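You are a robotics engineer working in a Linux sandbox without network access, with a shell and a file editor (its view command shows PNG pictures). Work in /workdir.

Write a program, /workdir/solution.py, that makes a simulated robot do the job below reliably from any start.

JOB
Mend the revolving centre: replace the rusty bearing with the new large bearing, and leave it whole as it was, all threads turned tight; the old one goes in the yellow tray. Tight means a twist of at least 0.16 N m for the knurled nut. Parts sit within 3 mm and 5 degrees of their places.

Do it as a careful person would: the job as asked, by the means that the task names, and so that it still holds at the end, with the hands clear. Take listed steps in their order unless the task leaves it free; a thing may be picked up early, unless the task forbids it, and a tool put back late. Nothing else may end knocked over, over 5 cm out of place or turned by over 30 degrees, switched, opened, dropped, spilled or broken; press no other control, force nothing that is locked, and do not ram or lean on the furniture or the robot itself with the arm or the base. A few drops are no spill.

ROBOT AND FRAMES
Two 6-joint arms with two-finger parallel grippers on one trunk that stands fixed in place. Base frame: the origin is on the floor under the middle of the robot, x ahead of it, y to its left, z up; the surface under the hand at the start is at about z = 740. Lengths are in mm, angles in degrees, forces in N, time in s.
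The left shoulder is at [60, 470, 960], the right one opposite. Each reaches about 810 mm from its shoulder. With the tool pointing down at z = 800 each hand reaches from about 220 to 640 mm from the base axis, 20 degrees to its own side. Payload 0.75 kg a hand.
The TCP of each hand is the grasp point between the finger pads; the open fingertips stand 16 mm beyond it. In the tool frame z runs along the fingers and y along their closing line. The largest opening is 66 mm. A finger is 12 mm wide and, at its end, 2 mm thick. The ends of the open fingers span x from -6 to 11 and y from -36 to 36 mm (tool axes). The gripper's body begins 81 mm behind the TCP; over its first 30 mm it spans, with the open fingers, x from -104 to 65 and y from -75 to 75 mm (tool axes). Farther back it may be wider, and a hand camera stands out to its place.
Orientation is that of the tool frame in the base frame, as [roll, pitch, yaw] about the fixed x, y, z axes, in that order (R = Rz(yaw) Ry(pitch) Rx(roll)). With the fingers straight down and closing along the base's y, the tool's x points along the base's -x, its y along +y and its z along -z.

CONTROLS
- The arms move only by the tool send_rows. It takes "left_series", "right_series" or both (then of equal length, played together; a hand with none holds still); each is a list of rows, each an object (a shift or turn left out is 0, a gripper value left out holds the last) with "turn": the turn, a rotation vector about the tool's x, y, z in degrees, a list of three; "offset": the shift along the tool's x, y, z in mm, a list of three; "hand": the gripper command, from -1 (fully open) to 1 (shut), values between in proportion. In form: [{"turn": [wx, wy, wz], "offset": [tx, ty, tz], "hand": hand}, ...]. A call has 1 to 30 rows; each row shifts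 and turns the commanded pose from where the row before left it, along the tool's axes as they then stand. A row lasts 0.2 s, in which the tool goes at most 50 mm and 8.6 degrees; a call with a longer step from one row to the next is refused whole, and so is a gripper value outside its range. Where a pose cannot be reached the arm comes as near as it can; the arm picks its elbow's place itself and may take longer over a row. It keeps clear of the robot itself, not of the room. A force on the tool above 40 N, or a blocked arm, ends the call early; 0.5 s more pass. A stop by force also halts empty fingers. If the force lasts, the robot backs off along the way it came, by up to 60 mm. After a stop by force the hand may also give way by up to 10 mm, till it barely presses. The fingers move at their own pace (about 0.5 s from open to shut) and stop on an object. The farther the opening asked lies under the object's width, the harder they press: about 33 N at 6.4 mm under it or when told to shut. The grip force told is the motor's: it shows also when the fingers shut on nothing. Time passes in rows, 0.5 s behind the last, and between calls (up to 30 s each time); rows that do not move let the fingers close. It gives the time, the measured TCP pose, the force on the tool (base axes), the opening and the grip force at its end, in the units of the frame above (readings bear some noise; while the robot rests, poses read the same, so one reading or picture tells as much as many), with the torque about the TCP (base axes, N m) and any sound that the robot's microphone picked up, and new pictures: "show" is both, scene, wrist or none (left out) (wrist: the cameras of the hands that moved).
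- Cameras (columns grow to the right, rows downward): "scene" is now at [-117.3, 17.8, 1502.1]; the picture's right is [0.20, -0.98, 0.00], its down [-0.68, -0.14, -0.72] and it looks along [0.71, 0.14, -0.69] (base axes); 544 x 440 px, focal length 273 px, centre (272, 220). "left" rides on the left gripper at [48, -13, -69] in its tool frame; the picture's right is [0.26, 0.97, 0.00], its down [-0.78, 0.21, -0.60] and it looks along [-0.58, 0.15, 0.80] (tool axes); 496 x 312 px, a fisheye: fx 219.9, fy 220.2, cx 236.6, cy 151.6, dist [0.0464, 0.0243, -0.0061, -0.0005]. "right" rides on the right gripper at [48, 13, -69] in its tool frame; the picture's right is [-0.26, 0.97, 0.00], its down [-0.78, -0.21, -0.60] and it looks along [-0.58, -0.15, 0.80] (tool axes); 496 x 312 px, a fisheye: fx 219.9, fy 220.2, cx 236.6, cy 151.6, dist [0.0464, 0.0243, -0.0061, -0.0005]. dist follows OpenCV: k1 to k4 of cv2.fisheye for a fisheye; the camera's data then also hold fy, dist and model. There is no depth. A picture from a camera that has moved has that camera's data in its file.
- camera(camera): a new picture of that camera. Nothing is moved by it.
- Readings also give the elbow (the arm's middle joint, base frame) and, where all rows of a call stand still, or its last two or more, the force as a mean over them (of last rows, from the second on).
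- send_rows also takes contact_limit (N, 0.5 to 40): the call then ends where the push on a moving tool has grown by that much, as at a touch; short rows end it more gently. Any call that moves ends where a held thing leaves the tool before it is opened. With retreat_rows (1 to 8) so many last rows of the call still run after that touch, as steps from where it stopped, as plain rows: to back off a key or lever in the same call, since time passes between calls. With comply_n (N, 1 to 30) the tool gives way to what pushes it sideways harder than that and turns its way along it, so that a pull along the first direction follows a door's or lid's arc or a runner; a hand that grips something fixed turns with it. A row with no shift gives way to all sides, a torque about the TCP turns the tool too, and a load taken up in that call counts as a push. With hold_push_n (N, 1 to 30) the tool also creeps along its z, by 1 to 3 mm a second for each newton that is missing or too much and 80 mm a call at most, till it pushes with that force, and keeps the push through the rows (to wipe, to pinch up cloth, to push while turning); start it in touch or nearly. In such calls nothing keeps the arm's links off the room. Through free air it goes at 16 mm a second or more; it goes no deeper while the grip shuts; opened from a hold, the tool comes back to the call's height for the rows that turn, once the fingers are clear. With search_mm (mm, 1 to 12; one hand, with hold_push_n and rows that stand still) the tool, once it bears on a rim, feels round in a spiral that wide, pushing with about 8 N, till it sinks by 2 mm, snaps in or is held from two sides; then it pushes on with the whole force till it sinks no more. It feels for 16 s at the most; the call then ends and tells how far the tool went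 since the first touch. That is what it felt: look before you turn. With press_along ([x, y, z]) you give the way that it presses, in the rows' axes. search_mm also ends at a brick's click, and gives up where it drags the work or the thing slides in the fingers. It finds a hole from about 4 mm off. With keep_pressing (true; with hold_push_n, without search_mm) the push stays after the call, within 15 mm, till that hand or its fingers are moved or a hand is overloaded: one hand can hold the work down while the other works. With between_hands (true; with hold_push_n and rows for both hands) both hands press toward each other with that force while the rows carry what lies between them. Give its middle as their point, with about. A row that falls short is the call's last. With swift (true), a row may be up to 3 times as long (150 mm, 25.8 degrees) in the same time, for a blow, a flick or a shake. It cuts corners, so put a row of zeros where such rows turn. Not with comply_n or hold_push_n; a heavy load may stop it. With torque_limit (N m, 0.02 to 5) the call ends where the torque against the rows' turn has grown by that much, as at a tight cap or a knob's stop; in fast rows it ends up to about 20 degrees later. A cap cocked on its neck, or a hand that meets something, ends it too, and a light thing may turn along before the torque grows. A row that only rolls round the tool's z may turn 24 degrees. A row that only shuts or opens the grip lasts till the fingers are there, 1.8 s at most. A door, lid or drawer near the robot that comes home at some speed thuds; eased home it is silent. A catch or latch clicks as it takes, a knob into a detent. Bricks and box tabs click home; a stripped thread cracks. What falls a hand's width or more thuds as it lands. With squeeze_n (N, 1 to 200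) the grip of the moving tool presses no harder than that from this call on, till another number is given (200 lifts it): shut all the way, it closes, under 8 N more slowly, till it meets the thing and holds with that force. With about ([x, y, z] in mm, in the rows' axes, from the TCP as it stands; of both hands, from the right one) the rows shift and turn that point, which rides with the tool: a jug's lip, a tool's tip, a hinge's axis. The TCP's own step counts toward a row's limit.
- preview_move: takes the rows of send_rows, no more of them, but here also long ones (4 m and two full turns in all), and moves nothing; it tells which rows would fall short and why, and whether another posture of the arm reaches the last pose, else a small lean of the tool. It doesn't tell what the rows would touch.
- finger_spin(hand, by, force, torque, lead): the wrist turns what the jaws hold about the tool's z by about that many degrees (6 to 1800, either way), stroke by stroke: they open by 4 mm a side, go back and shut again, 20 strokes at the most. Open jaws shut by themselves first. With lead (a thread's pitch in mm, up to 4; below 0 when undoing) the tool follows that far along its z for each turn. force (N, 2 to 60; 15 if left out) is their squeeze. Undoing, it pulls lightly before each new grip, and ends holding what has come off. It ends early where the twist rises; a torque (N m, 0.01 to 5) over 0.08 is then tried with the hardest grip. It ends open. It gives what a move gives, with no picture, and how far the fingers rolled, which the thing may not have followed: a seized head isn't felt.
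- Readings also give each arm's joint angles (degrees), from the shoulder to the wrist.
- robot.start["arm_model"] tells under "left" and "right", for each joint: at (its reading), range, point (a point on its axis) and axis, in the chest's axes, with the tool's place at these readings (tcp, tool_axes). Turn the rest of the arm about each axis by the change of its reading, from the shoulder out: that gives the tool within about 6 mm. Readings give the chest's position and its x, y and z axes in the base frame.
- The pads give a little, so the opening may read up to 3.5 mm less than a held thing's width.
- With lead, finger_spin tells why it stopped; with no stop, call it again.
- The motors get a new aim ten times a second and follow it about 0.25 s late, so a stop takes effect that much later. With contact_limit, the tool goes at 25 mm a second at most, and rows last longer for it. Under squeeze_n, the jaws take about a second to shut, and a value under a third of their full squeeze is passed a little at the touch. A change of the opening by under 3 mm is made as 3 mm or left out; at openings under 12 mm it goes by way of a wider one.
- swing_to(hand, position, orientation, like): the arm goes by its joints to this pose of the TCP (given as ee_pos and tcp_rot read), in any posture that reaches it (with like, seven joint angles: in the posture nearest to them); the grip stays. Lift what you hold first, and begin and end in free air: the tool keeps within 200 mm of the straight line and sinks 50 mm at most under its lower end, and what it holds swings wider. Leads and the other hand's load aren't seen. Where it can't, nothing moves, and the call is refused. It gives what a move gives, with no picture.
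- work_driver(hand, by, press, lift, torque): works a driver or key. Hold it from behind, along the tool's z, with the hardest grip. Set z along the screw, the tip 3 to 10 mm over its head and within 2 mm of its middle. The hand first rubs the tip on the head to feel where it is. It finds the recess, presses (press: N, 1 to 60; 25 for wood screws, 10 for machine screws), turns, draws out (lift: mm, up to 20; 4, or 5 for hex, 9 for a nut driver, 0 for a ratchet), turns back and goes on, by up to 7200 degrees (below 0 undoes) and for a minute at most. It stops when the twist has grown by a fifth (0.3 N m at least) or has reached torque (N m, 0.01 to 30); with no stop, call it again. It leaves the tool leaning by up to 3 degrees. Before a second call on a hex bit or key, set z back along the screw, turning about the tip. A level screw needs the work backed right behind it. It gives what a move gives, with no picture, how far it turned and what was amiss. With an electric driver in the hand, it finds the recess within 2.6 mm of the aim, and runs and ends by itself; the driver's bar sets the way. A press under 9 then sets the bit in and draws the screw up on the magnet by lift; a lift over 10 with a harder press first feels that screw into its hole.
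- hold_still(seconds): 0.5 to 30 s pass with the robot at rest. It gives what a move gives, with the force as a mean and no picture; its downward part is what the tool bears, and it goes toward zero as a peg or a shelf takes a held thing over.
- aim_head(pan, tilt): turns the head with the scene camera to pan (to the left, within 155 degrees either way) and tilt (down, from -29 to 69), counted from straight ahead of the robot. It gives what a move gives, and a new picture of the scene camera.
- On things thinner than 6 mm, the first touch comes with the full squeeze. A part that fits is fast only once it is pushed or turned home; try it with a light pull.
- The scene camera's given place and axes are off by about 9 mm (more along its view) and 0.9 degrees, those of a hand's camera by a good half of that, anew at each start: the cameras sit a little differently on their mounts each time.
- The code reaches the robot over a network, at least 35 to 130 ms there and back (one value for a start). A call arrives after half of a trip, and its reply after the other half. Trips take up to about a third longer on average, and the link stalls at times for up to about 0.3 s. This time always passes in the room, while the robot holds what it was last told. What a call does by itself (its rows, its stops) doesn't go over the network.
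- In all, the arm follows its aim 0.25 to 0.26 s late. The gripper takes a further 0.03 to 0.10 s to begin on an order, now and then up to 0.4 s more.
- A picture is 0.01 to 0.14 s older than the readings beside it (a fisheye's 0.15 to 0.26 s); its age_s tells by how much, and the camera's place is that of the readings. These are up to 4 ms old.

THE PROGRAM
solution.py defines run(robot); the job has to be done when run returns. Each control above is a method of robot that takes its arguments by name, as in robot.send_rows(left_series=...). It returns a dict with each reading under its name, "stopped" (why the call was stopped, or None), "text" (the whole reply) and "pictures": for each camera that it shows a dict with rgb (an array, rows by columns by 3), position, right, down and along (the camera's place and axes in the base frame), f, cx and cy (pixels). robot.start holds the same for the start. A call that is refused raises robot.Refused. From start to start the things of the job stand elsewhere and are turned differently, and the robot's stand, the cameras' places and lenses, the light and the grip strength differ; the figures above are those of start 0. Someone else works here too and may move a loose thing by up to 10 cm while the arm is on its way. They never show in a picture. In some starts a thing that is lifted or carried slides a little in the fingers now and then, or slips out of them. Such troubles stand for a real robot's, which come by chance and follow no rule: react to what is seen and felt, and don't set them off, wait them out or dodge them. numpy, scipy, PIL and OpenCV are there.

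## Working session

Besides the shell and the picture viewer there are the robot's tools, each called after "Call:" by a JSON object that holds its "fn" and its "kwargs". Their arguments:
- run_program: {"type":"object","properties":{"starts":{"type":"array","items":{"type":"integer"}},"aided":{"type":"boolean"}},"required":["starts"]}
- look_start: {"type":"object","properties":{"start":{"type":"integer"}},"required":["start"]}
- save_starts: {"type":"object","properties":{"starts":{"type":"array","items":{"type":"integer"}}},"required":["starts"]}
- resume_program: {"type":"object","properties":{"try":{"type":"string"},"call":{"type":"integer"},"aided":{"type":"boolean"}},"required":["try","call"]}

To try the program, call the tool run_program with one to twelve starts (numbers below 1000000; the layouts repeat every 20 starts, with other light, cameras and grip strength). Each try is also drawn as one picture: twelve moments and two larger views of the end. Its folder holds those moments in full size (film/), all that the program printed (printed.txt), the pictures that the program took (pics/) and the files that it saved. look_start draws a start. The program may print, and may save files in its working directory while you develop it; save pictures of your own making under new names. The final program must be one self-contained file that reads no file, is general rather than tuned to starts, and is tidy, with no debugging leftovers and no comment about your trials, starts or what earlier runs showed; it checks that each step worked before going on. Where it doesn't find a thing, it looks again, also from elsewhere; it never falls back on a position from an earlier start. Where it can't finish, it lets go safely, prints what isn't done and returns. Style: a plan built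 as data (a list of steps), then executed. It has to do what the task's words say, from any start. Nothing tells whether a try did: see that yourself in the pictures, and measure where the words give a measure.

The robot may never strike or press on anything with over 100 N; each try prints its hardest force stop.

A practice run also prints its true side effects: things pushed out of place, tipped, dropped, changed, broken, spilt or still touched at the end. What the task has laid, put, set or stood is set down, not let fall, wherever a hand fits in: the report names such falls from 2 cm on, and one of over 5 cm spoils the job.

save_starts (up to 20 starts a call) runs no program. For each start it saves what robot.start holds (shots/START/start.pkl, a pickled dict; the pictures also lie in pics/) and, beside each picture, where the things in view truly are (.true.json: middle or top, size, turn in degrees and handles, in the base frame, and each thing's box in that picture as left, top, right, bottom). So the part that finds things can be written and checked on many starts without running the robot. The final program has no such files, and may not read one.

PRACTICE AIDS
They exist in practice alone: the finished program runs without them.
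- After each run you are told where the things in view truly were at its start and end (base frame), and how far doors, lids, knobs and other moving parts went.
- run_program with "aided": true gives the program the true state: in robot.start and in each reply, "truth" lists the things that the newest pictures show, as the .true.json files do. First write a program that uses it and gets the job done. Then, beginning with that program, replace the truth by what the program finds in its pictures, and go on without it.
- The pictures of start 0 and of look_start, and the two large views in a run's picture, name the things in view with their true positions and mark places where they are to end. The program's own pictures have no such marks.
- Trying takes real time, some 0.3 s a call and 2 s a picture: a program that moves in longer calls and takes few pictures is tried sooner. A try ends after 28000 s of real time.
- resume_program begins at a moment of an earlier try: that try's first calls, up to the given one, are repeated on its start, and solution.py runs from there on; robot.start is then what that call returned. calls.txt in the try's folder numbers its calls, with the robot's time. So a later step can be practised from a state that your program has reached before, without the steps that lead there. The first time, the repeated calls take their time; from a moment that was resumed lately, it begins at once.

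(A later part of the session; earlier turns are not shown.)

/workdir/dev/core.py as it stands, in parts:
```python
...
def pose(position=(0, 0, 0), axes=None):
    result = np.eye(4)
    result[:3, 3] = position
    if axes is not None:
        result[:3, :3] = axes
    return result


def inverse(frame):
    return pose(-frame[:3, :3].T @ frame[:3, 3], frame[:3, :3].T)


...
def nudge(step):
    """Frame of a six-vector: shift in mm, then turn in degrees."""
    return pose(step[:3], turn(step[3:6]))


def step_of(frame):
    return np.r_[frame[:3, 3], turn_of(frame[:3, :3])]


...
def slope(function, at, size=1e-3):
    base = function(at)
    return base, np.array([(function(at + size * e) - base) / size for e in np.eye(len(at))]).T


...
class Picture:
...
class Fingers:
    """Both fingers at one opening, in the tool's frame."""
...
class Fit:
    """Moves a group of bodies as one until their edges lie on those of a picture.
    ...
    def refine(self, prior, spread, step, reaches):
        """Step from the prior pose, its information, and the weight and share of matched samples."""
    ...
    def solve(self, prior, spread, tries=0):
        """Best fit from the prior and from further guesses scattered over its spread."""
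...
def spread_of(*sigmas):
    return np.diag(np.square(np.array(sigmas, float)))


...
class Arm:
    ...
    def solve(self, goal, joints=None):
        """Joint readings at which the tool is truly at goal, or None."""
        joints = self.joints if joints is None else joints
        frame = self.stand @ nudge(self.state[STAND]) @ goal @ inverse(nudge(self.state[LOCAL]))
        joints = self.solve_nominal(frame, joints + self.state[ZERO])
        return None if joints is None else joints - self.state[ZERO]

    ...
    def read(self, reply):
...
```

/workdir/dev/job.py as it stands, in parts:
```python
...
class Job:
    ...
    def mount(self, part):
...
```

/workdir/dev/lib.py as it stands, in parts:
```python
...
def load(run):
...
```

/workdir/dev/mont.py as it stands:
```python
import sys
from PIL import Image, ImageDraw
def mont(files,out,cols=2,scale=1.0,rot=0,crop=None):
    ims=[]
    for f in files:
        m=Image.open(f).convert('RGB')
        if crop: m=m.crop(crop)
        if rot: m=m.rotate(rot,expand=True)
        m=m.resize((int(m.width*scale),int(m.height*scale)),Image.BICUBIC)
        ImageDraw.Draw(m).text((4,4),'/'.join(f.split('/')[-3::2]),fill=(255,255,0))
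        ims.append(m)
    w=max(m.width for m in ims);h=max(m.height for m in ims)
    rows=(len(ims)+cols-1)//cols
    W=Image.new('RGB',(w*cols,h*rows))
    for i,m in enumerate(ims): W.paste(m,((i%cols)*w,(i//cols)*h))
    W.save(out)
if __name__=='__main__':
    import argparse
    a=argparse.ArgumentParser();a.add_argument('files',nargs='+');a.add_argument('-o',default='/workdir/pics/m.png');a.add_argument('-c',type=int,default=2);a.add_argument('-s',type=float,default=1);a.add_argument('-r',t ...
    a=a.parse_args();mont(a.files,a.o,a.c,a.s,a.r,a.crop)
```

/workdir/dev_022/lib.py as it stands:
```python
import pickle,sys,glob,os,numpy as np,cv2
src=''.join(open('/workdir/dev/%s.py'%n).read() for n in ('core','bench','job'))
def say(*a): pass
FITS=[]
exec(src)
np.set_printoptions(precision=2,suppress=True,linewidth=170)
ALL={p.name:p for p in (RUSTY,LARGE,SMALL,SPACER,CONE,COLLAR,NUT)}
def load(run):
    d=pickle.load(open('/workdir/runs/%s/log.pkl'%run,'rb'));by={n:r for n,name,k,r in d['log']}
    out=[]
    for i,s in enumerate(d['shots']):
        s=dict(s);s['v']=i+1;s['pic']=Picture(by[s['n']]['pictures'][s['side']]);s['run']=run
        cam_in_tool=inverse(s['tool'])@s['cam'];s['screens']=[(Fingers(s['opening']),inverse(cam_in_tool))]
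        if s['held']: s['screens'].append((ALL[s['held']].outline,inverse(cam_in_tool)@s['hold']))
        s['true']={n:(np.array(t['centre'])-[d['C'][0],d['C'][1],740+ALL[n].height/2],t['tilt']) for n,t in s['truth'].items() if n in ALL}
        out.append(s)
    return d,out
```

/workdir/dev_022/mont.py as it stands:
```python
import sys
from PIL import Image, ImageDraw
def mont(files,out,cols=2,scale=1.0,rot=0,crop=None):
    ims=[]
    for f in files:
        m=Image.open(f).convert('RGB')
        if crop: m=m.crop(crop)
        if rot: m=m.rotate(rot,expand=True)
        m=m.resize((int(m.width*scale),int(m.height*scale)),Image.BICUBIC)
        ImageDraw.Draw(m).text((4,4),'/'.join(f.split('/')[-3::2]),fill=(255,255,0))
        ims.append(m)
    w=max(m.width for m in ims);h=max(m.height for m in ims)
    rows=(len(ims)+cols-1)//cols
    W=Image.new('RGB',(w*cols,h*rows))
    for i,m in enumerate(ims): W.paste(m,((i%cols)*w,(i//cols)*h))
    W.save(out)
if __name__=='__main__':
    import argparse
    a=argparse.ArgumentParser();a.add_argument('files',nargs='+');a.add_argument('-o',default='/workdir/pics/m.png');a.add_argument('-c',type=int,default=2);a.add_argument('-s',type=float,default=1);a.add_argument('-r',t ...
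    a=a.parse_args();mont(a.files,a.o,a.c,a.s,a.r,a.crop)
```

```bash
cd /workdir; cat > /tmp/a.py <<'E'
exec(open('/workdir/dev/lib.py').read())
d,shots=load('041_start272')
for n,name,k,r in d['log']:
    if 498<=n<=545 and name=='send_rows':
        ser=k.get('left_series')
        print(n,len(ser),[x.get('hand') for x in ser if 'hand' in x],np.array(r['left_ee_pos']),np.array(r['left_tcp_rot']),r['left_opening'],r['left_grip_force'],np.array(r['left_ft_force']),np.array(r['left_moment']),r['stopped'])
for s in shots[79:85]: print(s['v'],s['n'],s['truth'].get('small bearing'))
print(d['C'])
E
python3 /tmp/a.py
```

```text
498 1 [-0.38138138138138156] [502.4 325.9 859.7] [175.1   1.9 174.7] 46.1 0.0 [0.5 0.5 0.3] [ 0.01  0.05 -0.04] None
499 15 [] [530.1 189.  923.8] [174.2   0.1 145.1] 46.1 0.1 [-0.5  0.3 -0.7] [0.02 0.03 0.01] None
500 1 [] [530.1 189.  923.8] [174.2   0.  145.1] 46.1 0.0 [ 0.3 -0.6  0.1] [ 0.    0.01 -0.01] None
502 13 [] [532.5 187.3 860.7] [174.3   0.1 144. ] 46.1 0.1 [ 2.6 -1.6  0.8] [0.02 0.04 0.02] None
503 8 [] [530.8 188.2 853.6] [174.2  -0.2 143.7] 46.1 0.1 [-4.3  3.1  1.4] [ 0.02 -0.04 -0.06] None
504 8 [] [532.1 188.3 854.3] [174.3  -0.3 143.9] 46.1 0.0 [-4.2  2.2  0.5] [0.02 0.   0.  ] None
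505 1 [1.0] [531.4 187.3 854.4] [174.6  -0.5 144. ] 30.6 33.1 [-4.9  1.8  0.4] [ 0.01 -0.04 -0.03] None
506 14 [] [530.9 187.5 861.9] [174.6  -1.  143.9] 30.2 32.9 [ 3.8 -2.9 -3.4] [ 0.06  0.02 -0.01] None
507 14 [] [530.9 187.4 867.2] [174.6  -1.  143.9] 30.2 32.7 [ 2.6 -2.8 -3.7] [ 0.05 -0.14 -0.05] None
508 14 [] [530.9 187.5 874. ] [174.7  -1.  144.1] 30.2 33.3 [ 4.2 -2.1 -4.5] [-0.01 -0.01 -0.13] None
509 14 [] [529.8 187.6 882.5] [174.7  -1.3 144.3] 30.2 32.9 [-1.7  1.9 -0.9] [-0.02  0.01 -0.03] None
510 14 [] [530.3 188.  890.8] [174.5  -1.2 143.7] 9.4 33.3 [-1.3  1.4 -7.4] [ 0.04 -0.05 -0.31] None
511 1 [] [530.4 188.  890.7] [174.5  -1.2 143.8] 9.4 33.2 [-2.4  2.3 -3.9] [-0.02 -0.07 -0.04] None
512 1 [-0.38138138138138156] [530.3 188.  890.8] [174.5  -1.2 143.8] 45.4 0.1 [-2.7  1.9 -0.8] [-0.03 -0.01 -0.02] None
513 4 [] [531.3 188.2 918.4] [174.2  -0.2 144.9] 45.4 0.0 [ 4.9 -3.7  0.4] [0.04 0.01 0.01] None
514 1 [] [531.1 188.3 917.9] [174.2  -0.2 144.8] 45.4 0.0 [ 4.5 -3.9 -0.2] [0.06 0.02 0.03] None
516 1 [-0.38138138138138156] [531.  188.4 917.9] [174.2  -0.2 144.8] 45.4 0.0 [ 4.4 -3.5  0.7] [ 0.01 -0.01  0.04] None
517 3 [] [529.5 189.3 918.7] [174.3  -0.3 144.8] 45.4 0.1 [-1.2 -0.6 -0.1] [-0.01 -0.04  0.04] None
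518 1 [] [529.6 189.3 918.8] [174.3  -0.3 144.8] 45.4 0.1 [-0.4 -0.8 -1.1] [ 0.01 -0.05  0.01] None
520 8 [] [532.5 187.3 885.4] [174.4   0.3 144.3] 45.4 0.1 [ 3.1 -1.7  0.1] [ 0.02  0.07 -0.01] None
521 8 [] [532.8 188.3 879.3] [174.5   0.  144.4] 45.4 0.1 [-4.5  1.9  0.1] [ 0.04 -0.02  0.  ] None
522 8 [] [531.2 187.5 879.1] [174.1   0.1 144. ] 45.4 0.0 [-5.2  2.9  0. ] [-0.02 -0.03 -0.02] None
523 1 [1.0] [529.  183.5 879.9] [174.7  -0.1 143.9] 18.7 33.1 [-3.6 -0.7  3.3] [-0.19  0.17  0.04] None
524 1 [] [529.  183.4 879.9] [174.8  -0.1 143.9] 18.7 33.3 [-0.3  1.5 -0.8] [-0.22  0.03  0.04] None
525 1 [-0.38138138138138156] [528.8 183.5 880. ] [174.8  -0.2 143.9] 45.7 0.0 [-2.5  1.  -0.3] [-0.03 -0.04  0.02] None
526 1 [-0.38138138138138156] [528.8 183.5 880.1] [174.8  -0.1 143.9] 45.7 0.0 [-2.5  1.8 -0.9] [-0.01 -0.05  0.01] None
527 7 [] [529.3 189.2 919.8] [174.3  -0.3 144.8] 45.7 0.0 [-0.8  0.3 -1.4] [-0.04 -0.01  0.05] None
528 1 [] [529.3 189.1 919.9] [174.3  -0.3 144.8] 45.7 0.0 [-0.3  0.3 -1.7] [-0.05  0.    0.  ] None
530 8 [] [531.6 187.9 886.9] [174.3   0.  144.3] 45.7 0.1 [-0.5  0.2  0.4] [ 0.02  0.01 -0.02] None
531 8 [] [532.1 187.1 879.2] [174.1   0.1 144. ] 45.7 0.0 [-6.   2.8 -0.3] [-0.04 -0.05 -0.07] None
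532 1 [1.0] [529.7 183.2 879.9] [174.8   0.2 144. ] 18.7 33.7 [-3.   0.5  2.2] [-0.17  0.15  0.01] None
533 1 [] [529.7 183.2 879.9] [174.8   0.1 144. ] 18.7 33.0 [-0.2  0.1 -0.5] [-0.18  0.07  0.07] None
534 1 [-0.38138138138138156] [529.7 183.1 879.9] [174.8   0.2 144. ] 45.7 0.1 [-0.2  0.4 -0.1] [ 0.   -0.03  0.03] None
535 1 [-0.38138138138138156] [529.7 183.1 880. ] [174.8   0.2 144. ] 45.7 0.0 [0.3 0.  0.3] [ 0.02 -0.03  0.  ] None
536 7 [] [528.7 189.7 918.2] [174.7  -0.8 144.9] 45.7 0.1 [-0.8  0.3 -0.7] [-0.03  0.01 -0.01] None
537 1 [] [528.9 189.6 918.3] [174.6  -0.7 144.9] 45.7 0.0 [ 0.3 -0.7 -2.6] [-0.02  0.01  0.01] None
539 8 [] [533.2 187.6 886.3] [174.5   0.3 144.4] 45.7 0.1 [ 2.4 -2.1 -0.4] [0.05 0.   0.04] None
540 8 [] [531.9 188.4 880. ] [174.4  -0.1 144.3] 45.7 0.0 [-3.9  2.8 -0.6] [ 0.02 -0.07  0.03] None
541 1 [1.0] [528.8 183.8 879.7] [175.   -0.4 144.1] 18.7 32.5 [-6.7  1.8  1.7] [-0.25  0.11  0.07] None
542 1 [] [528.8 183.7 879.7] [175.   -0.4 144.1] 18.7 32.5 [-0.9  0.6  0.8] [-0.14  0.09  0.02] None
543 1 [-0.38138138138138156] [529.  183.6 879.2] [175.   -0.3 144. ] 45.7 0.0 [ 2.  -0.9 -0.7] [-0.04 -0.03 -0.03] None
544 1 [-0.38138138138138156] [529.  183.6 879.2] [175.   -0.3 144. ] 45.7 0.0 [ 1.2 -2.2 -0.9] [-0.03 -0.04  0.  ] None
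545 7 [] [530.1 188.8 919.4] [174.3  -0.2 144.8] 45.7 0.1 [ 0.8 -0.3 -0.4] [-0.06  0.02  0.03] None
80 501 {'name': 'small bearing', 'centre': [530.0, 190.0, 837.0], 'size': [32.0, 32.0, 9.0], 'yaw': -90.0, 'tilt': 0, 'foot_top_z': [833.0, 842.0]}
81 515 {'name': 'small bearing', 'centre': [530.0, 191.0, 861.0], 'size': [32.0, 32.0, 9.0], 'yaw': -83.0, 'tilt': 12, 'foot_top_z': [852.0, 870.0]}
82 519 {'name': 'small bearing', 'centre': [530.0, 191.0, 861.0], 'size': [32.0, 32.0, 9.0], 'yaw': -83.0, 'tilt': 12, 'foot_top_z': [852.0, 870.0]}
83 529 {'name': 'small bearing', 'centre': [530.0, 191.0, 861.0], 'size': [32.0, 32.0, 9.0], 'yaw': -82.0, 'tilt': 12, 'foot_top_z': [852.0, 870.0]}
84 538 {'name': 'small bearing', 'centre': [530.0, 191.0, 861.0], 'size': [32.0, 32.0, 9.0], 'yaw': -82.0, 'tilt': 13, 'foot_top_z': [852.0, 870.0]}
85 547 {'name': 'small bearing', 'centre': [530.0, 191.0, 861.0], 'size': [32.0, 32.0, 9.0], 'yaw': -82.0, 'tilt': 13, 'foot_top_z': [852.0, 870.0]}
[530.0, 190.0, 871.0]
```

```bash
cd /workdir; grep -nE 'held|calibrated|picked|grasp' runs/041_start272/log.txt | cut -c1-200 | head -50; cat > /tmp/a.py <<'E'
exec(open('/workdir/dev/lib.py').read())
d,shots=load('041_start272')
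for v in (1,80,83):
    s=shots[v-1]
    cam_in_tool=inverse(s['tool'])@s['cam']
    fit=Fit(s['pic'],[(Fingers(s['opening']),pose())])
    f=fit.solve(inverse(cam_in_tool),spread_of(3,3,3,.2,.2,.2),3)
    print(v,f.share,f.step,cam_in_tool[:3,3])
E
python3 /tmp/a.py
```

```text
5:  calibrated left [-25.5 -11.8   1.9   0.1   0.2  -2.7  -1.    0.1   0.3   5.9   0.    0.3  -6.2   4.5  -2.1  -0.4  -0.   -0.1  -0.3  -0.2   0.4  -0.   -0.1   0. ]
11:    held 0.79 [-1.8  1.4  0.3 -0.9 -1.4 -0. ] truth [  0.   0. 124.] t0 est [  2.3  -0.7 123.9] hold [ 2.1  1.5 -0.9]
15:    held 0.78 [-1.6  1.4  0.2 -0.8 -1.7 -0. ] truth [  0.   0. 125.] t0 est [  2.2  -0.6 124.7] hold [ 1.8  1.4 -0.1]
19:    held 0.69 [-1.8  1.3  0.5 -0.6 -1.7 -0. ] truth [  0.   0. 126.] t0 est [  2.3  -0.4 126. ] hold [1.5 1.3 0. ]
23:    held 0.71 [-1.8  1.3  0.1 -0.7 -1.8 -0. ] truth [  0.   0. 127.] t0 est [  2.3  -0.3 126.8] hold [ 1.8  1.3 -0.8]
27:    held 0.73 [-1.9  1.3  0.2 -0.7 -1.5 -0. ] truth [  0.   0. 128.] t0 est [  2.3  -0.3 127.9] hold [2.  1.3 0.1]
31:    held 0.69 [-1.9  1.   0.4 -0.5 -1.5 -0. ] truth [  0.   0. 129.] t0 est [  2.3  -0.1 129.1] hold [ 2.2  1.  -0.2]
35:    held 0.72 [-1.9  1.2  0.4 -0.6 -1.  -0. ] truth [  0.   0. 130.] t0 est [  2.5  -0.2 130.2] hold [ 1.5  1.2 -0.3]
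39:    held 0.68 [-2.1  1.1  0.5 -0.6 -0.9 -0. ] truth [  0.   0. 131.] t0 est [  2.6  -0.2 131.4] hold [ 2.3  1.1 -0.1]
44:    held 0.69 [-2.4  1.1  0.4 -0.6 -0.5 -0. ] truth [  0.   0. 132.] t0 est [  2.8  -0.1 132.6] hold [ 2.9  1.1 -0.7]
49:    held 0.69 [-2.1  1.  -0.5 -0.7 -0.8 -0. ] truth [  0.   0. 133.] t0 est [  2.6  -0.3 133.3] hold [2.3 1.  1.1]
57:    held 0.67 [ 0.3  0.3 -1.2 -0.1  2.4  0. ] truth [-102.   66.   22.] t1 est [-101.4   70.3   21.6] hold [2.  1.3 2.3]
63:  grasp flanged collar 25.6 [ 2.6  0.  29.7]
72:    held 0.59 [ 0.9  1.  -0.8 -1.  -3.9 -0. ] truth [-135.    2.   19.] t2 est [-134.2    8.    18.7] hold [-0.1  1.   0.4]
82:  picked flanged collar left lean 50 op 25.9 [16.2  0.  21.8]
88:    held 0.69 [-0.7  1.6  1.2  0.6  0.3 -0. ] truth [-138.    4.   25.] t90 est [-131.2   16.6   34.7] hold [-0.9  1.6 -1.5]
94:  picked flanged collar left lean 140 op 25.6 [11.3  0.   1.4]
100:    held 0.57 [  3.5   1.   -6.6  -0.8 -10.6  -0. ] truth [-137.    8.   26.] t165 est [-134.9   11.9   48.2] hold [ 6.4  1.  -2.4]
111:  picked flanged collar left lean 140 op 25.2 [12.1  0.   1.1]
112:    STOP stopped in row 6 (left hand): the held thing left the tool; the commanded pose is now the measured one [ 1. -2. -0.]
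172:  picked flanged collar left lean 140 op 25.6 [12.   0.   0.8]
178:    held 0.50 [-2.5  1.9 -3.2 -0.3  9.1  0. ] truth [-138.   15.   26.] t90 est [-127.7   36.9   36.4] hold [ 0.4  1.9 -4.3]
195:  picked flanged collar left lean 50 op 25.6 [17.2  0.  21.7]
196:    STOP stopped in row 16 (left hand): the held thing left the tool; the commanded pose is now the measured one [ 2. -2. -1.]
213:  picked flanged collar left lean 140 op 25.6 [12.   0.   1.2]
219:    held 0.59 [-0.3  1.3 -1.1 -1.8  2.3  0. ] truth [-140.   16.   25.] t90 est [-131.2   34.1   33.8] hold [ 0.7  1.3 -0.9]
236:  picked flanged collar left lean 50 op 25.6 [17.7  0.  21.5]
242:    held 0.69 [ 0.6  1.2 -0.5 -0.5 -2.8 -0. ] truth [-137.   14.   25.] t3 est [-134.3   22.4   22.3] hold [1.2 1.2 0.3]
261:  picked knurled nut left lean 50 op 27.0 [11.3  0.  16.5]
267:    held 0.64 [ 1.5 -0.1 -3.7  0.1 14.1 -0. ] truth [-109.   85.   26.] t89 est [-114.3   83.9   32.1] hold [ 2.4 -0.1  2.9]
283:  picked knurled nut left lean 50 op 26.3 [10.6  0.  17.8]
288:    held 0.86 [-0.9  0.9  0.8 -0.2 -0.6 -0. ] truth [-106.   80.   25.] t0 est [-101.3   89.9   22.4] hold [-0.2  0.9 -0.6]
300:  grasp cone head 52.9 [ 1.9  0.  26.1]
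310:    held 0.36 [-0.2  1.   0.1 -0.5 -1.7 -0. ] truth [-44. 133.  22.] t0 est [-39.5 134.8  22.8] hold [0.4 1.  0. ]
321:  picked cone head left lean 50 op 53.6 [13.3  0.  19.9]
325:    held 0.59 [-2.   1.2  2.8  0.2 -0.6  0. ] truth [-45. 136.  24.] t89 est [-58.6 145.6  48.4] hold [-1.   1.2 -2.8]
349:  picked cone head left lean 50 op 53.3 [12.9  0.  19.1]
353:    held 0.70 [-1.7  1.3 -0.2  0.2  1.  -0. ] truth [-41. 130.  24.] t2 est [-36.4 137.2  22.2] hold [ 0.8  1.3 -1.4]
365:  grasp small bearing 30.6 [ 1.2  0.  16.7]
1 0.6564182386810133 [ 5.97 -5.12  2.97  0.06 -0.03 -0.1 ] [ 47.91 -12.83 -69.76]
80 0.8959367997241007 [ 1.97  1.17 -6.23 -0.   -0.12  0.28] [ 41.99  -8.61 -71.17]
83 0.9040733530230107 [ 1.95  1.17 -6.18  0.   -0.09  0.3 ] [ 42.    -8.59 -71.15]
```

```bash
cd /workdir; nproc; cat > dev/an21.py <<'E'
exec(open('/workdir/dev/lib.py').read())
from multiprocessing import Pool
def one(run):
    try: d,shots=load(run)
    except Exception as e: return []
    out=[]
    for side in ('left','right'):
        ss=[s for s in shots if s['side']==side]
        if len(ss)<5: continue
        later=[s for s in ss[3:] if not s['held'] and s['opening']>30][:3]
        res=[]
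        for s in later:
            c=inverse(s['tool'])@s['cam']
            fit=Fit(s['pic'],[(Fingers(s['opening']),pose())])
            z=fit.refine(inverse(c),1e-4*np.eye(6),np.zeros(6),[2])[3]
            f=max((fit.solve(inverse(c)@pose([0,0,dz]),spread_of(3,3,3,.1,.1,.1),3) for dz in (0,-6,6)),key=lambda f:f.share)
            res.append(np.r_[z,f.share,step_of(c@f.frame)[:3]])
        if res: out.append((run,side,np.median(res,0)))
    return out
if __name__=='__main__':
    runs=sorted(r.split('/')[-2] for r in glob.glob('/workdir/runs/0*/log.pkl') if int(r.split('/')[-2][:3])>=22)
    with Pool(int(sys.argv[1])) as p: res=sum(p.map(one,runs),[])
    pickle.dump(res,open('/tmp/mount.pkl','wb'))
    A=np.array([r[2] for r in res]);print(len(res),np.percentile(A,[1,10,50,90,99],axis=0))
    for r in res:
        if np.linalg.norm(r[2][2:])>1.2 or r[2][0]<.7: print(r)
E
time python3 dev/an21.py $(nproc)
```

```text
2
167 [[ 0.85  0.87 -0.19 -0.04 -0.32]
 [ 0.9   0.9  -0.12 -0.02 -0.13]
 [ 0.95  0.96 -0.02  0.01  0.05]
 [ 0.98  0.99  0.05  0.03  0.25]
 [ 0.99  0.99  0.12  0.06  0.41]]
('041_start272', 'left', array([ 0.33,  0.87,  1.97,  1.13, -6.47]))
real	2m20.831s
user	4m23.322s
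sys	0m14.512s
```

```bash
cd /workdir; cat > dev/an22.py <<'E'
exec(open('/workdir/dev/lib.py').read())
runs=sorted(r.split('/')[-2] for r in glob.glob('/workdir/runs/0*/log.pkl') if int(r.split('/')[-2][:3])>=22)
data=[]
for run in runs:
    try: d,shots=load(run)
    except Exception: continue
    for side in ('left','right'):
        ss=[s for s in shots if s['side']==side]
        cal=[s for s in ss if s.get('shares') and s['shares'][0][0]=='Fingers']
        rest=[s for s in ss if not any(s is c for c in cal)]
        if len(cal)<3 or not rest: continue
        final=inverse(rest[0]['tool'])@rest[0]['cam']
        data.append(dict(run=run,side=side,nominal=inverse(cal[0]['tool'])@cal[0]['cam'],final=final,views=[(s['pic'],s['opening'],s['shares'][0][1]) for s in cal[:3]]))
for x in data:
    for p,o,s in x['views']: del p.rgb
pickle.dump([{**x,'views':[(dict(p.__dict__,smooth=p.smooth.astype(np.float16)),o,s) for p,o,s in x['views']]} for x in data],open('/tmp/cal.pkl','wb'))
S=np.array([[v[2] for v in x['views']] for x in data]);print(len(data),np.percentile(S,[0,1,2,5,10,50,90],axis=0))
for x,s in zip(data,S):
    if s.min()<.78: print(x['run'],x['side'],s)
M=np.array([step_of(x['final']@inverse(x['nominal'])) for x in data]);print(M.mean(0),M.std(0),M.min(0),M.max(0))
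for side in ('left','right'):
    m=M[[x['side']==side for x in data]];print(side,len(m),m.mean(0),m.std(0))
E
python3 dev/an22.py
```

```text
168 [[0.66 0.6  0.59]
 [0.79 0.77 0.86]
 [0.8  0.8  0.87]
 [0.88 0.86 0.88]
 [0.92 0.89 0.89]
 [0.97 0.96 0.96]
 [0.99 0.99 0.99]]
022_start72 left [0.78 0.95 0.93]
030_start139 right [0.98 0.78 0.98]
036_start219 right [0.93 0.77 0.93]
037_start240 right [0.92 0.78 0.98]
041_start272 left [0.66 0.6  0.59]
[ 0.26  0.57 -0.22 -0.05  0.03 -0.07] [4.16 3.2  5.15 0.29 0.26 0.29] [ -9.75  -8.94 -15.52  -0.74  -0.81  -0.93] [11.81  8.09 14.4   0.68  0.69  0.57]
left 105 [ 0.03  0.6   0.39 -0.1   0.05 -0.13] [4.28 3.04 5.3  0.3  0.26 0.29]
right 63 [ 0.65  0.52 -1.23  0.03  0.    0.03] [3.92 3.46 4.72 0.27 0.26 0.27]
```

```bash
cd /workdir; cat > dev/an23.py <<'E'
exec(open('/workdir/dev/lib.py').read())
data=pickle.load(open('/tmp/cal.pkl','rb'))
def pic(d):
    p=Picture.__new__(Picture);p.__dict__.update(d);p.smooth=p.smooth.astype(np.float32);return p
rng=np.random.default_rng(1)
S0=spread_of(6,4,5,.4,.4,.4)
def attempt(x,off,v=0):
    true=x['final']
    if x['run']=='041_start272' and x['side']=='left': true=pose([-1.97,-1.13,6.4])@true
    d,op,_=x['views'][v]
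    mount=nudge(off)@true
    prior=inverse(mount)
    fit=Fit(pic(d),[(Fingers(op),pose())])
    _,J=slope(lambda s:step_of(inverse(prior)@inverse(nudge(s)@mount)),np.zeros(6))
    S=J@S0@J.T+spread_of(0.1,0.1,0.1,0.03,0.03,0.03)
    out=[]
    for k,t in ((1,6),(4,6)):
        f=fit.solve(prior,k*S,t);out.append((f.share,np.linalg.norm((true@f.frame)[:3,3])))
    return out
if __name__=='__main__':
    x=[x for x in data if x['run']=='041_start272'][0]
    true=pose([-1.97,-1.13,6.4])@x['final'];print(step_of(true@inverse(x['nominal'])))
    for v in range(3): print(attempt(x,step_of(x['nominal']@inverse(true)),v))
    R=[]
    for x in data:
        for k in range(2):
            off=rng.normal(size=6)*[4.2,3.2,5.2,.28,.28,.28]*1.5
            R.append(np.r_[np.ravel(attempt(x,off)),off[:3]])
    R=np.array(R);print(len(R),(R[:,1]>1.5).sum(),(R[:,3]>1.5).sum(),((R[:,1]>1.5)&(R[:,3]>1.5)).sum())
    print(R[(R[:,1]>1.5)|(R[:,3]>1.5)])
E
time python3 dev/an23.py
```

```text
[-8.14  3.38  4.35 -0.37 -0.05 -0.1 ]
[(0.6616077447011766, np.float64(8.018738604364248)), (0.8264762071098759, np.float64(0.5401124206696438))]
[(0.977508818579974, np.float64(0.2864096464824675)), (0.982337621038076, np.float64(0.3314026278488461))]
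[(0.897892764238844, np.float64(0.23540009340143558)), (0.9101151718664346, np.float64(0.29089925221444357))]
336 4 2 1
[[  0.66   5.82   0.81   0.05  -7.57   5.33  -6.93]
 [  0.8   13.99   0.81   0.09  -8.24  -2.94  13.05]
 [  0.8    8.24   0.97   0.05 -10.05   7.39  17.88]
 [  0.79   0.09   0.82  14.01  -4.84  -7.18   7.5 ]
 [  0.44  33.12   0.56   6.44   9.8   -1.88  29.26]]
real	1m7.456s
user	2m8.251s
sys	0m5.025s
```

```bash
cd /workdir; cat > dev/an24.py <<'E'
src23=open('/workdir/dev/an23.py').read().split("if __name__")[0];exec(src23)
v=int(sys.argv[1]);R=[]
for x in data:
    for k in range(4):
        off=rng.normal(size=6)*[4.2,3.2,5.2,.28,.28,.28]*1.5
        R.append(np.r_[np.ravel(attempt(x,off,v)),off[:3]])
R=np.array(R);print(v,len(R),(R[:,1]>1.5).sum(),(R[:,3]>1.5).sum(),((R[:,1]>1.5)&(R[:,3]>1.5)).sum())
print(R[(R[:,1]>1.5)|(R[:,3]>1.5)]);print(np.percentile(R[R[:,1]<1.5,0],[0,.5,1,2,5]))
E
(OMP_NUM_THREADS=1 OPENBLAS_NUM_THREADS=1 python3 dev/an24.py 1 > /tmp/o1 & OMP_NUM_THREADS=1 OPENBLAS_NUM_THREADS=1 python3 dev/an24.py 2 > /tmp/o2; wait); cat /tmp/o1 /tmp/o2;  python3 dev/mont.py -o /tmp/m.png -s 0.8 runs/041_start272/v001.jpg runs/041_start272/v002.jpg
```

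```text
1 672 5 1 0
[[  0.67  18.45   0.97   0.14   9.8   -1.88  29.26]
 [  0.88   0.06   0.9    4.98   0.98  -1.98  -2.43]
 [  0.61   3.92   0.93   0.06  17.01   4.39 -19.15]
 [  0.58  16.59   0.94   0.4    4.75   0.21  29.  ]
 [  0.6    6.23   0.94   0.5    9.93   5.24 -23.04]
 [  0.64  16.16   0.98   0.02  -2.5  -12.09  20.95]]
[0.77 0.77 0.78 0.83 0.86]
2 672 5 3 2
[[  0.83  21.11   0.83  16.6    9.8   -1.88  29.26]
 [  0.87   0.09   0.89   7.14  -1.82  -5.46  -4.83]
 [  0.49  15.94   0.65  11.41  17.01   4.39 -19.15]
 [  0.8   20.34   0.97   0.19   4.75   0.21  29.  ]
 [  0.69   7.63   0.91   0.09   9.93   5.24 -23.04]
 [  0.65  14.95   0.97   0.12  -2.5  -12.09  20.95]]
[0.84 0.85 0.86 0.87 0.88]
```

View /tmp/m.png

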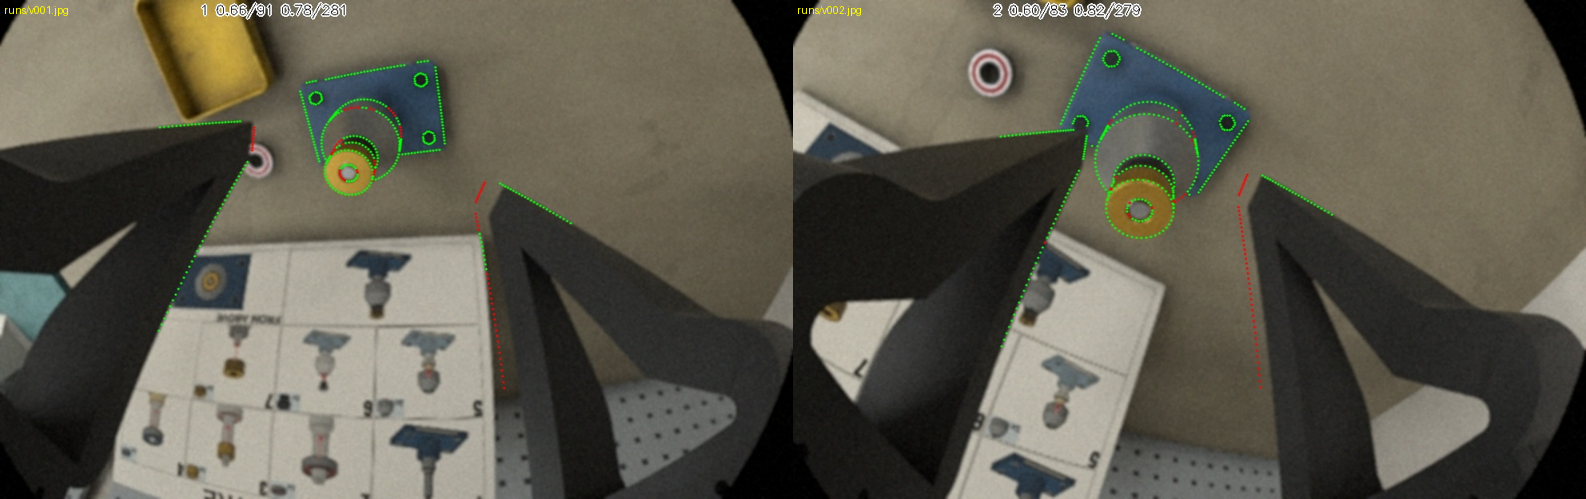

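```bash
cd /workdir; grep -B3 -H 'MISS' runs/0[2-4]*/log.txt | grep 'on spindle' | grep -v 041_start272 | cut -c1-170 | head -20; echo; grep -H 'on spindle' runs/0[2-4]*/log.txt | grep -E ' t([5-9]|[1-9][0-9]+)$' | cut -c1-150 | head -40
```

```text
runs/021_start51/log.txt:    on spindle cone head 0.34 0.15 [-0.3  0.  84.8] [  4.  -4. 100.] t19
runs/021_start52/log.txt:    on spindle cone head 0.31 0.80 [-0.2  0.3 62.3] [-6.  2. 99.] t20
runs/021_start54/log.txt:    on spindle small bearing 0.52 0.48 [ -0.2   0.  116.4] [  1.   -1.  117.5] t17
runs/021_start54/log.txt:    on spindle small bearing 0.51 0.48 [ -0.2   0.2 116.5] [  1.   -1.  117.5] t17
runs/023_start80/log.txt:    on spindle rusty bearing 0.71 0.19 [-0.9 -0.3 74.6] [ 0.  0. 75.] t7
runs/023_start80/log.txt:    on spindle rusty bearing 0.76 0.20 [-0.9 -0.4 74.7] [ 0.  0. 75.] t7
runs/023_start80/log.txt:    on spindle large bearing 0.86 0.29 [-0.6 -0.3 71.6] [ 0.  0. 73.] t7
runs/023_start80/log.txt:    on spindle large bearing 0.87 0.28 [-0.5 -0.3 71.5] [ 0.  0. 73.] t7
runs/023_start80/log.txt:    on spindle large bearing 0.87 0.28 [-0.6 -0.4 71.6] [ 0.  0. 73.] t7
runs/023_start81/log.txt:    on spindle large bearing 0.85 0.25 [-0.1  0.2 68.3] [ 0.  0. 68.] t180
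runs/023_start81/log.txt:    on spindle small bearing 0.75 0.24 [  0.6  -0.8 115.3] [  0.    0.  117.5] t8
runs/023_start81/log.txt:    on spindle small bearing 0.76 0.24 [  0.6  -1.  115.4] [  0.    0.  117.5] t8
runs/023_start81/log.txt:    on spindle small bearing 0.75 0.25 [  0.6  -0.9 115.4] [  0.    0.  117.5] t8
runs/023_start84/log.txt:    on spindle large bearing 0.29 0.83 [ 0.6  0.4 68.2] [-176.   24.    0.] t180
runs/023_start89/log.txt:    on spindle rusty bearing 0.61 0.27 [ 0.5 -0.1 72.9] [ 0.  0. 72.] t8
runs/023_start89/log.txt:    on spindle rusty bearing 0.62 0.31 [ 0.2  0.3 75.9] [ 0.  0. 72.] t8
runs/023_start90/log.txt:    on spindle rusty bearing 0.75 0.19 [-0.6  0.8 74.6] [ 0.  1. 75.] t5
runs/023_start90/log.txt:    on spindle rusty bearing 0.73 0.19 [-0.1  0.8 73. ] [ 0.  1. 75.] t5
runs/023_start91/log.txt:    on spindle large bearing 0.86 0.33 [ 0.7 -0.3 73.7] [ 0.  0. 74.] t6
runs/023_start91/log.txt:    on spindle large bearing 0.86 0.33 [ 0.7 -0.3 73.5] [ 0.  0. 74.] t6
runs/023_start91/log.txt:    on spindle large bearing 0.84 0.33 [ 0.7 -0.2 73.5] [ 0.  0. 74.] t6
runs/028_start128/log.txt:    on spindle small bearing 0.80 0.26 [-0.3  0.  92.5] [ 0.   0.  92.5] t180
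runs/033_start150/log.txt:    on spindle small bearing 0.78 0.26 [-0.1  0.  92.7] [ 0.   0.  92.5] t180
runs/035_start201/log.txt:    on spindle small bearing 0.62 0.41 [ -1.1  -0.  116.1] [ -1.    0.  117.5] t19
runs/035_start201/log.txt:    on spindle small bearing 0.59 0.40 [ -1.3   0.1 117. ] [ -1.    0.  117.5] t19
runs/036_start214/log.txt:    on spindle small bearing 0.81 0.28 [-0.1  0.1 92.8] [ 0.   0.  92.5] t180
runs/036_start216/log.txt:    on spindle small bearing 0.58 0.47 [  0.7   0.7 109.8] [ -1.    0.  117.5] t19
runs/036_start216/log.txt:    on spindle small bearing 0.56 0.41 [ -1.   -0.2 116. ] [ -1.    0.  117.5] t19
runs/036_start216/log.txt:    on spindle small bearing 0.57 0.45 [  0.8   0.7 109.1] [ -1.    0.  117.5] t19
runs/036_start218/log.txt:    on spindle brass spacer 0.89 0.43 [-0.5  0.5 77.4] [ 0.   0.  77.5] t180
runs/036_start218/log.txt:    on spindle brass spacer 0.89 0.44 [-0.6  0.5 77.3] [ 0.   0.  77.5] t180
runs/036_start221/log.txt:    on spindle small bearing 0.53 0.44 [  0.2  -0.  116. ] [  1.   -1.  116.5] t16
runs/036_start221/log.txt:    on spindle small bearing 0.50 0.44 [ -0.   -0.1 116.6] [  1.   -1.  116.5] t16
runs/036_start221/log.txt:    on spindle small bearing 0.49 0.44 [  0.1  -0.  116.4] [  1.   -1.  116.5] t16
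runs/036_start229/log.txt:    on spindle small bearing 0.65 0.32 [  0.9  -1.  107.2] [  0.   -1.  117.5] t18
runs/036_start229/log.txt:    on spindle small bearing 0.65 0.29 [  0.4  -1.1 109.4] [  0.   -1.  117.5] t18
runs/036_start229/log.txt:    on spindle small bearing 0.64 0.35 [  0.8  -0.9 114.5] [  0.   -1.  117.5] t18
runs/040_start329/log.txt:    on spindle small bearing 0.78 0.27 [-0.5 -0.2 93.6] [ 0.   0.  92.5] t180
runs/041_start272/log.txt:    on spindle small bearing 0.61 0.28 [ -0.1   1.4 117. ] [  0.    1.  116.5] t12
runs/041_start272/log.txt:    on spindle small bearing 0.61 0.28 [ -0.1   1.3 117.2] [  0.    1.  116.5] t12
```

```bash
cd /workdir; grep -n -B12 -A12 'arm was blocked\|the arm was stopped: stopped' runs/041_start275/log.txt | cut -c1-200 | head -60; for s in 260 262 264 267 269 275 276; do grep -H STOOD runs/041_start$s/log.txt | cut -c1-100; done
```

```text
363-    scan cone head 0.41 0.00 [ 83.8 238.2  -0. ] None
364-    scan brass spacer 0.29 0.73 [-56.6 209.9  -0.1] None
365-    scan brass spacer 0.43 0.00 [-29.6 252.7   0. ] None
366-    anyhow brass spacer 0.73 least 0.57 beat 0.80 fill 0.57 [-56.6 209.9  -0.1] t0 None
367-STOOD brass spacer None
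368-STEP 14 knock call 511 t979 cpu71 [ 0.  -1.1 -0.2  0.1 -0.  -0. ]
369-   v82 call 514 t985
370-    scan cone head 0.39 0.24 [ 31.6 147.   -0. ] None
371-    scan small bearing 0.14 0.81 [ 41.2 143.5  -0.1] None
372-    scan brass spacer 0.41 0.00 [ 78.4 160.9  -0. ] None
373-   v83 call 519 t997
374-    again small bearing 0.67 [ 0.6  0.1 -0.2  0.  -0.3 -0. ] [ 41.2 144.1  -0.4] None
375:    STOP stopped in row 5 (left hand): the arm was blocked (hand on something outside); the commanded pose is now the measured one [ 2. -3. 16.]
376:TROUBLE knock the arm was stopped: stopped in row 5 (left hand): the arm was blocked (hand on something outside); the commanded pose is now the measured one
377-   v84 call 528 t1013
378-    scan cone head 0.39 0.21 [ 31.8 143.3  -0.2] None
379-    scan small bearing 0.14 0.76 [ 41.2 143.5  -0.2] None
380-    scan brass spacer 0.43 0.00 [ 33.5 254.9  -0. ] None
381-   v85 call 533 t1024
382-    again small bearing 0.73 [ 0.1  0.3  0.3 -0.1  0.2 -0. ] [ 41.2 143.2   0.2] None
383-    settle [ 0.5 -0.7  0.4] 1
384-  picked small bearing left lean 50 op 30.5 [10.   0.  16.5]
385-   v86 call 541 t1041
386-    scan cone head 0.41 0.00 [ 94.6 264.2  -0. ] None
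387-    scan brass spacer 0.43 0.01 [ 36.6 254.8  -0. ] None
388-    strays 0 468
runs/041_start260/log.txt:STOOD flanged collar [-145.   27.    0.] t0
runs/041_start260/log.txt:STOOD knurled nut [-100.   73.    0.] t180
runs/041_start260/log.txt:STOOD cone head [-51. 139.   0.] t0
runs/041_start260/log.txt:STOOD brass spacer [-195.    75.    -0.5] t0
runs/041_start260/log.txt:STOOD small bearing [-146.   124.    -0.5] t0
runs/041_start262/log.txt:STOOD flanged collar [-156.   78.    0.] t0
runs/041_start262/log.txt:STOOD knurled nut [-92. 108.   0.] t0
runs/041_start262/log.txt:STOOD cone head [-13. 141.   0.] t0
runs/041_start262/log.txt:STOOD brass spacer None
runs/041_start262/log.txt:STOOD small bearing None
runs/041_start264/log.txt:STOOD flanged collar [-140.   45.    0.] t0
runs/041_start264/log.txt:STOOD knurled nut [-91.  93.   0.] t0
runs/041_start264/log.txt:STOOD cone head [ -9. 141.   0.] t0
runs/041_start264/log.txt:STOOD brass spacer [-90.  158.   -0.5] t0
runs/041_start264/log.txt:STOOD small bearing [-139.    46.    -0.5] t0
runs/041_start267/log.txt:STOOD flanged collar [-156.   72.    0.] t0
runs/041_start267/log.txt:STOOD knurled nut [-92. 104.   0.] t0
runs/041_start267/log.txt:STOOD cone head [-11. 134.   0.] t0
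runs/041_start267/log.txt:STOOD brass spacer [-159.     3.    -0.5] t0
runs/041_start267/log.txt:STOOD small bearing [-141.   151.    -0.5] t0
runs/041_start269/log.txt:STOOD flanged collar [-132. -102.    0.] t0
runs/041_start269/log.txt:STOOD knurled nut None
runs/041_start269/log.txt:STOOD cone head None
runs/041_start269/log.txt:STOOD brass spacer None
runs/041_start269/log.txt:STOOD small bearing None
runs/041_start275/log.txt:STOOD flanged collar [-136.   17.    0.] t0
runs/041_start275/log.txt:STOOD knurled nut None
runs/041_start275/log.txt:STOOD cone head None
runs/041_start275/log.txt:STOOD brass spacer None
runs/041_start275/log.txt:STOOD small bearing None
runs/041_start276/log.txt:STOOD flanged collar [-157.  100.    0.] t0
runs/041_start276/log.txt:STOOD knurled nut [-78. 112.   0.] t0
runs/041_start276/log.txt:STOOD cone head [-175.    0.    0.] t0
runs/041_start276/log.txt:STOOD brass spacer [-16.  130.   -0.5] t0
runs/041_start276/log.txt:STOOD small bearing [-128.   161.    -0.5] t0
```

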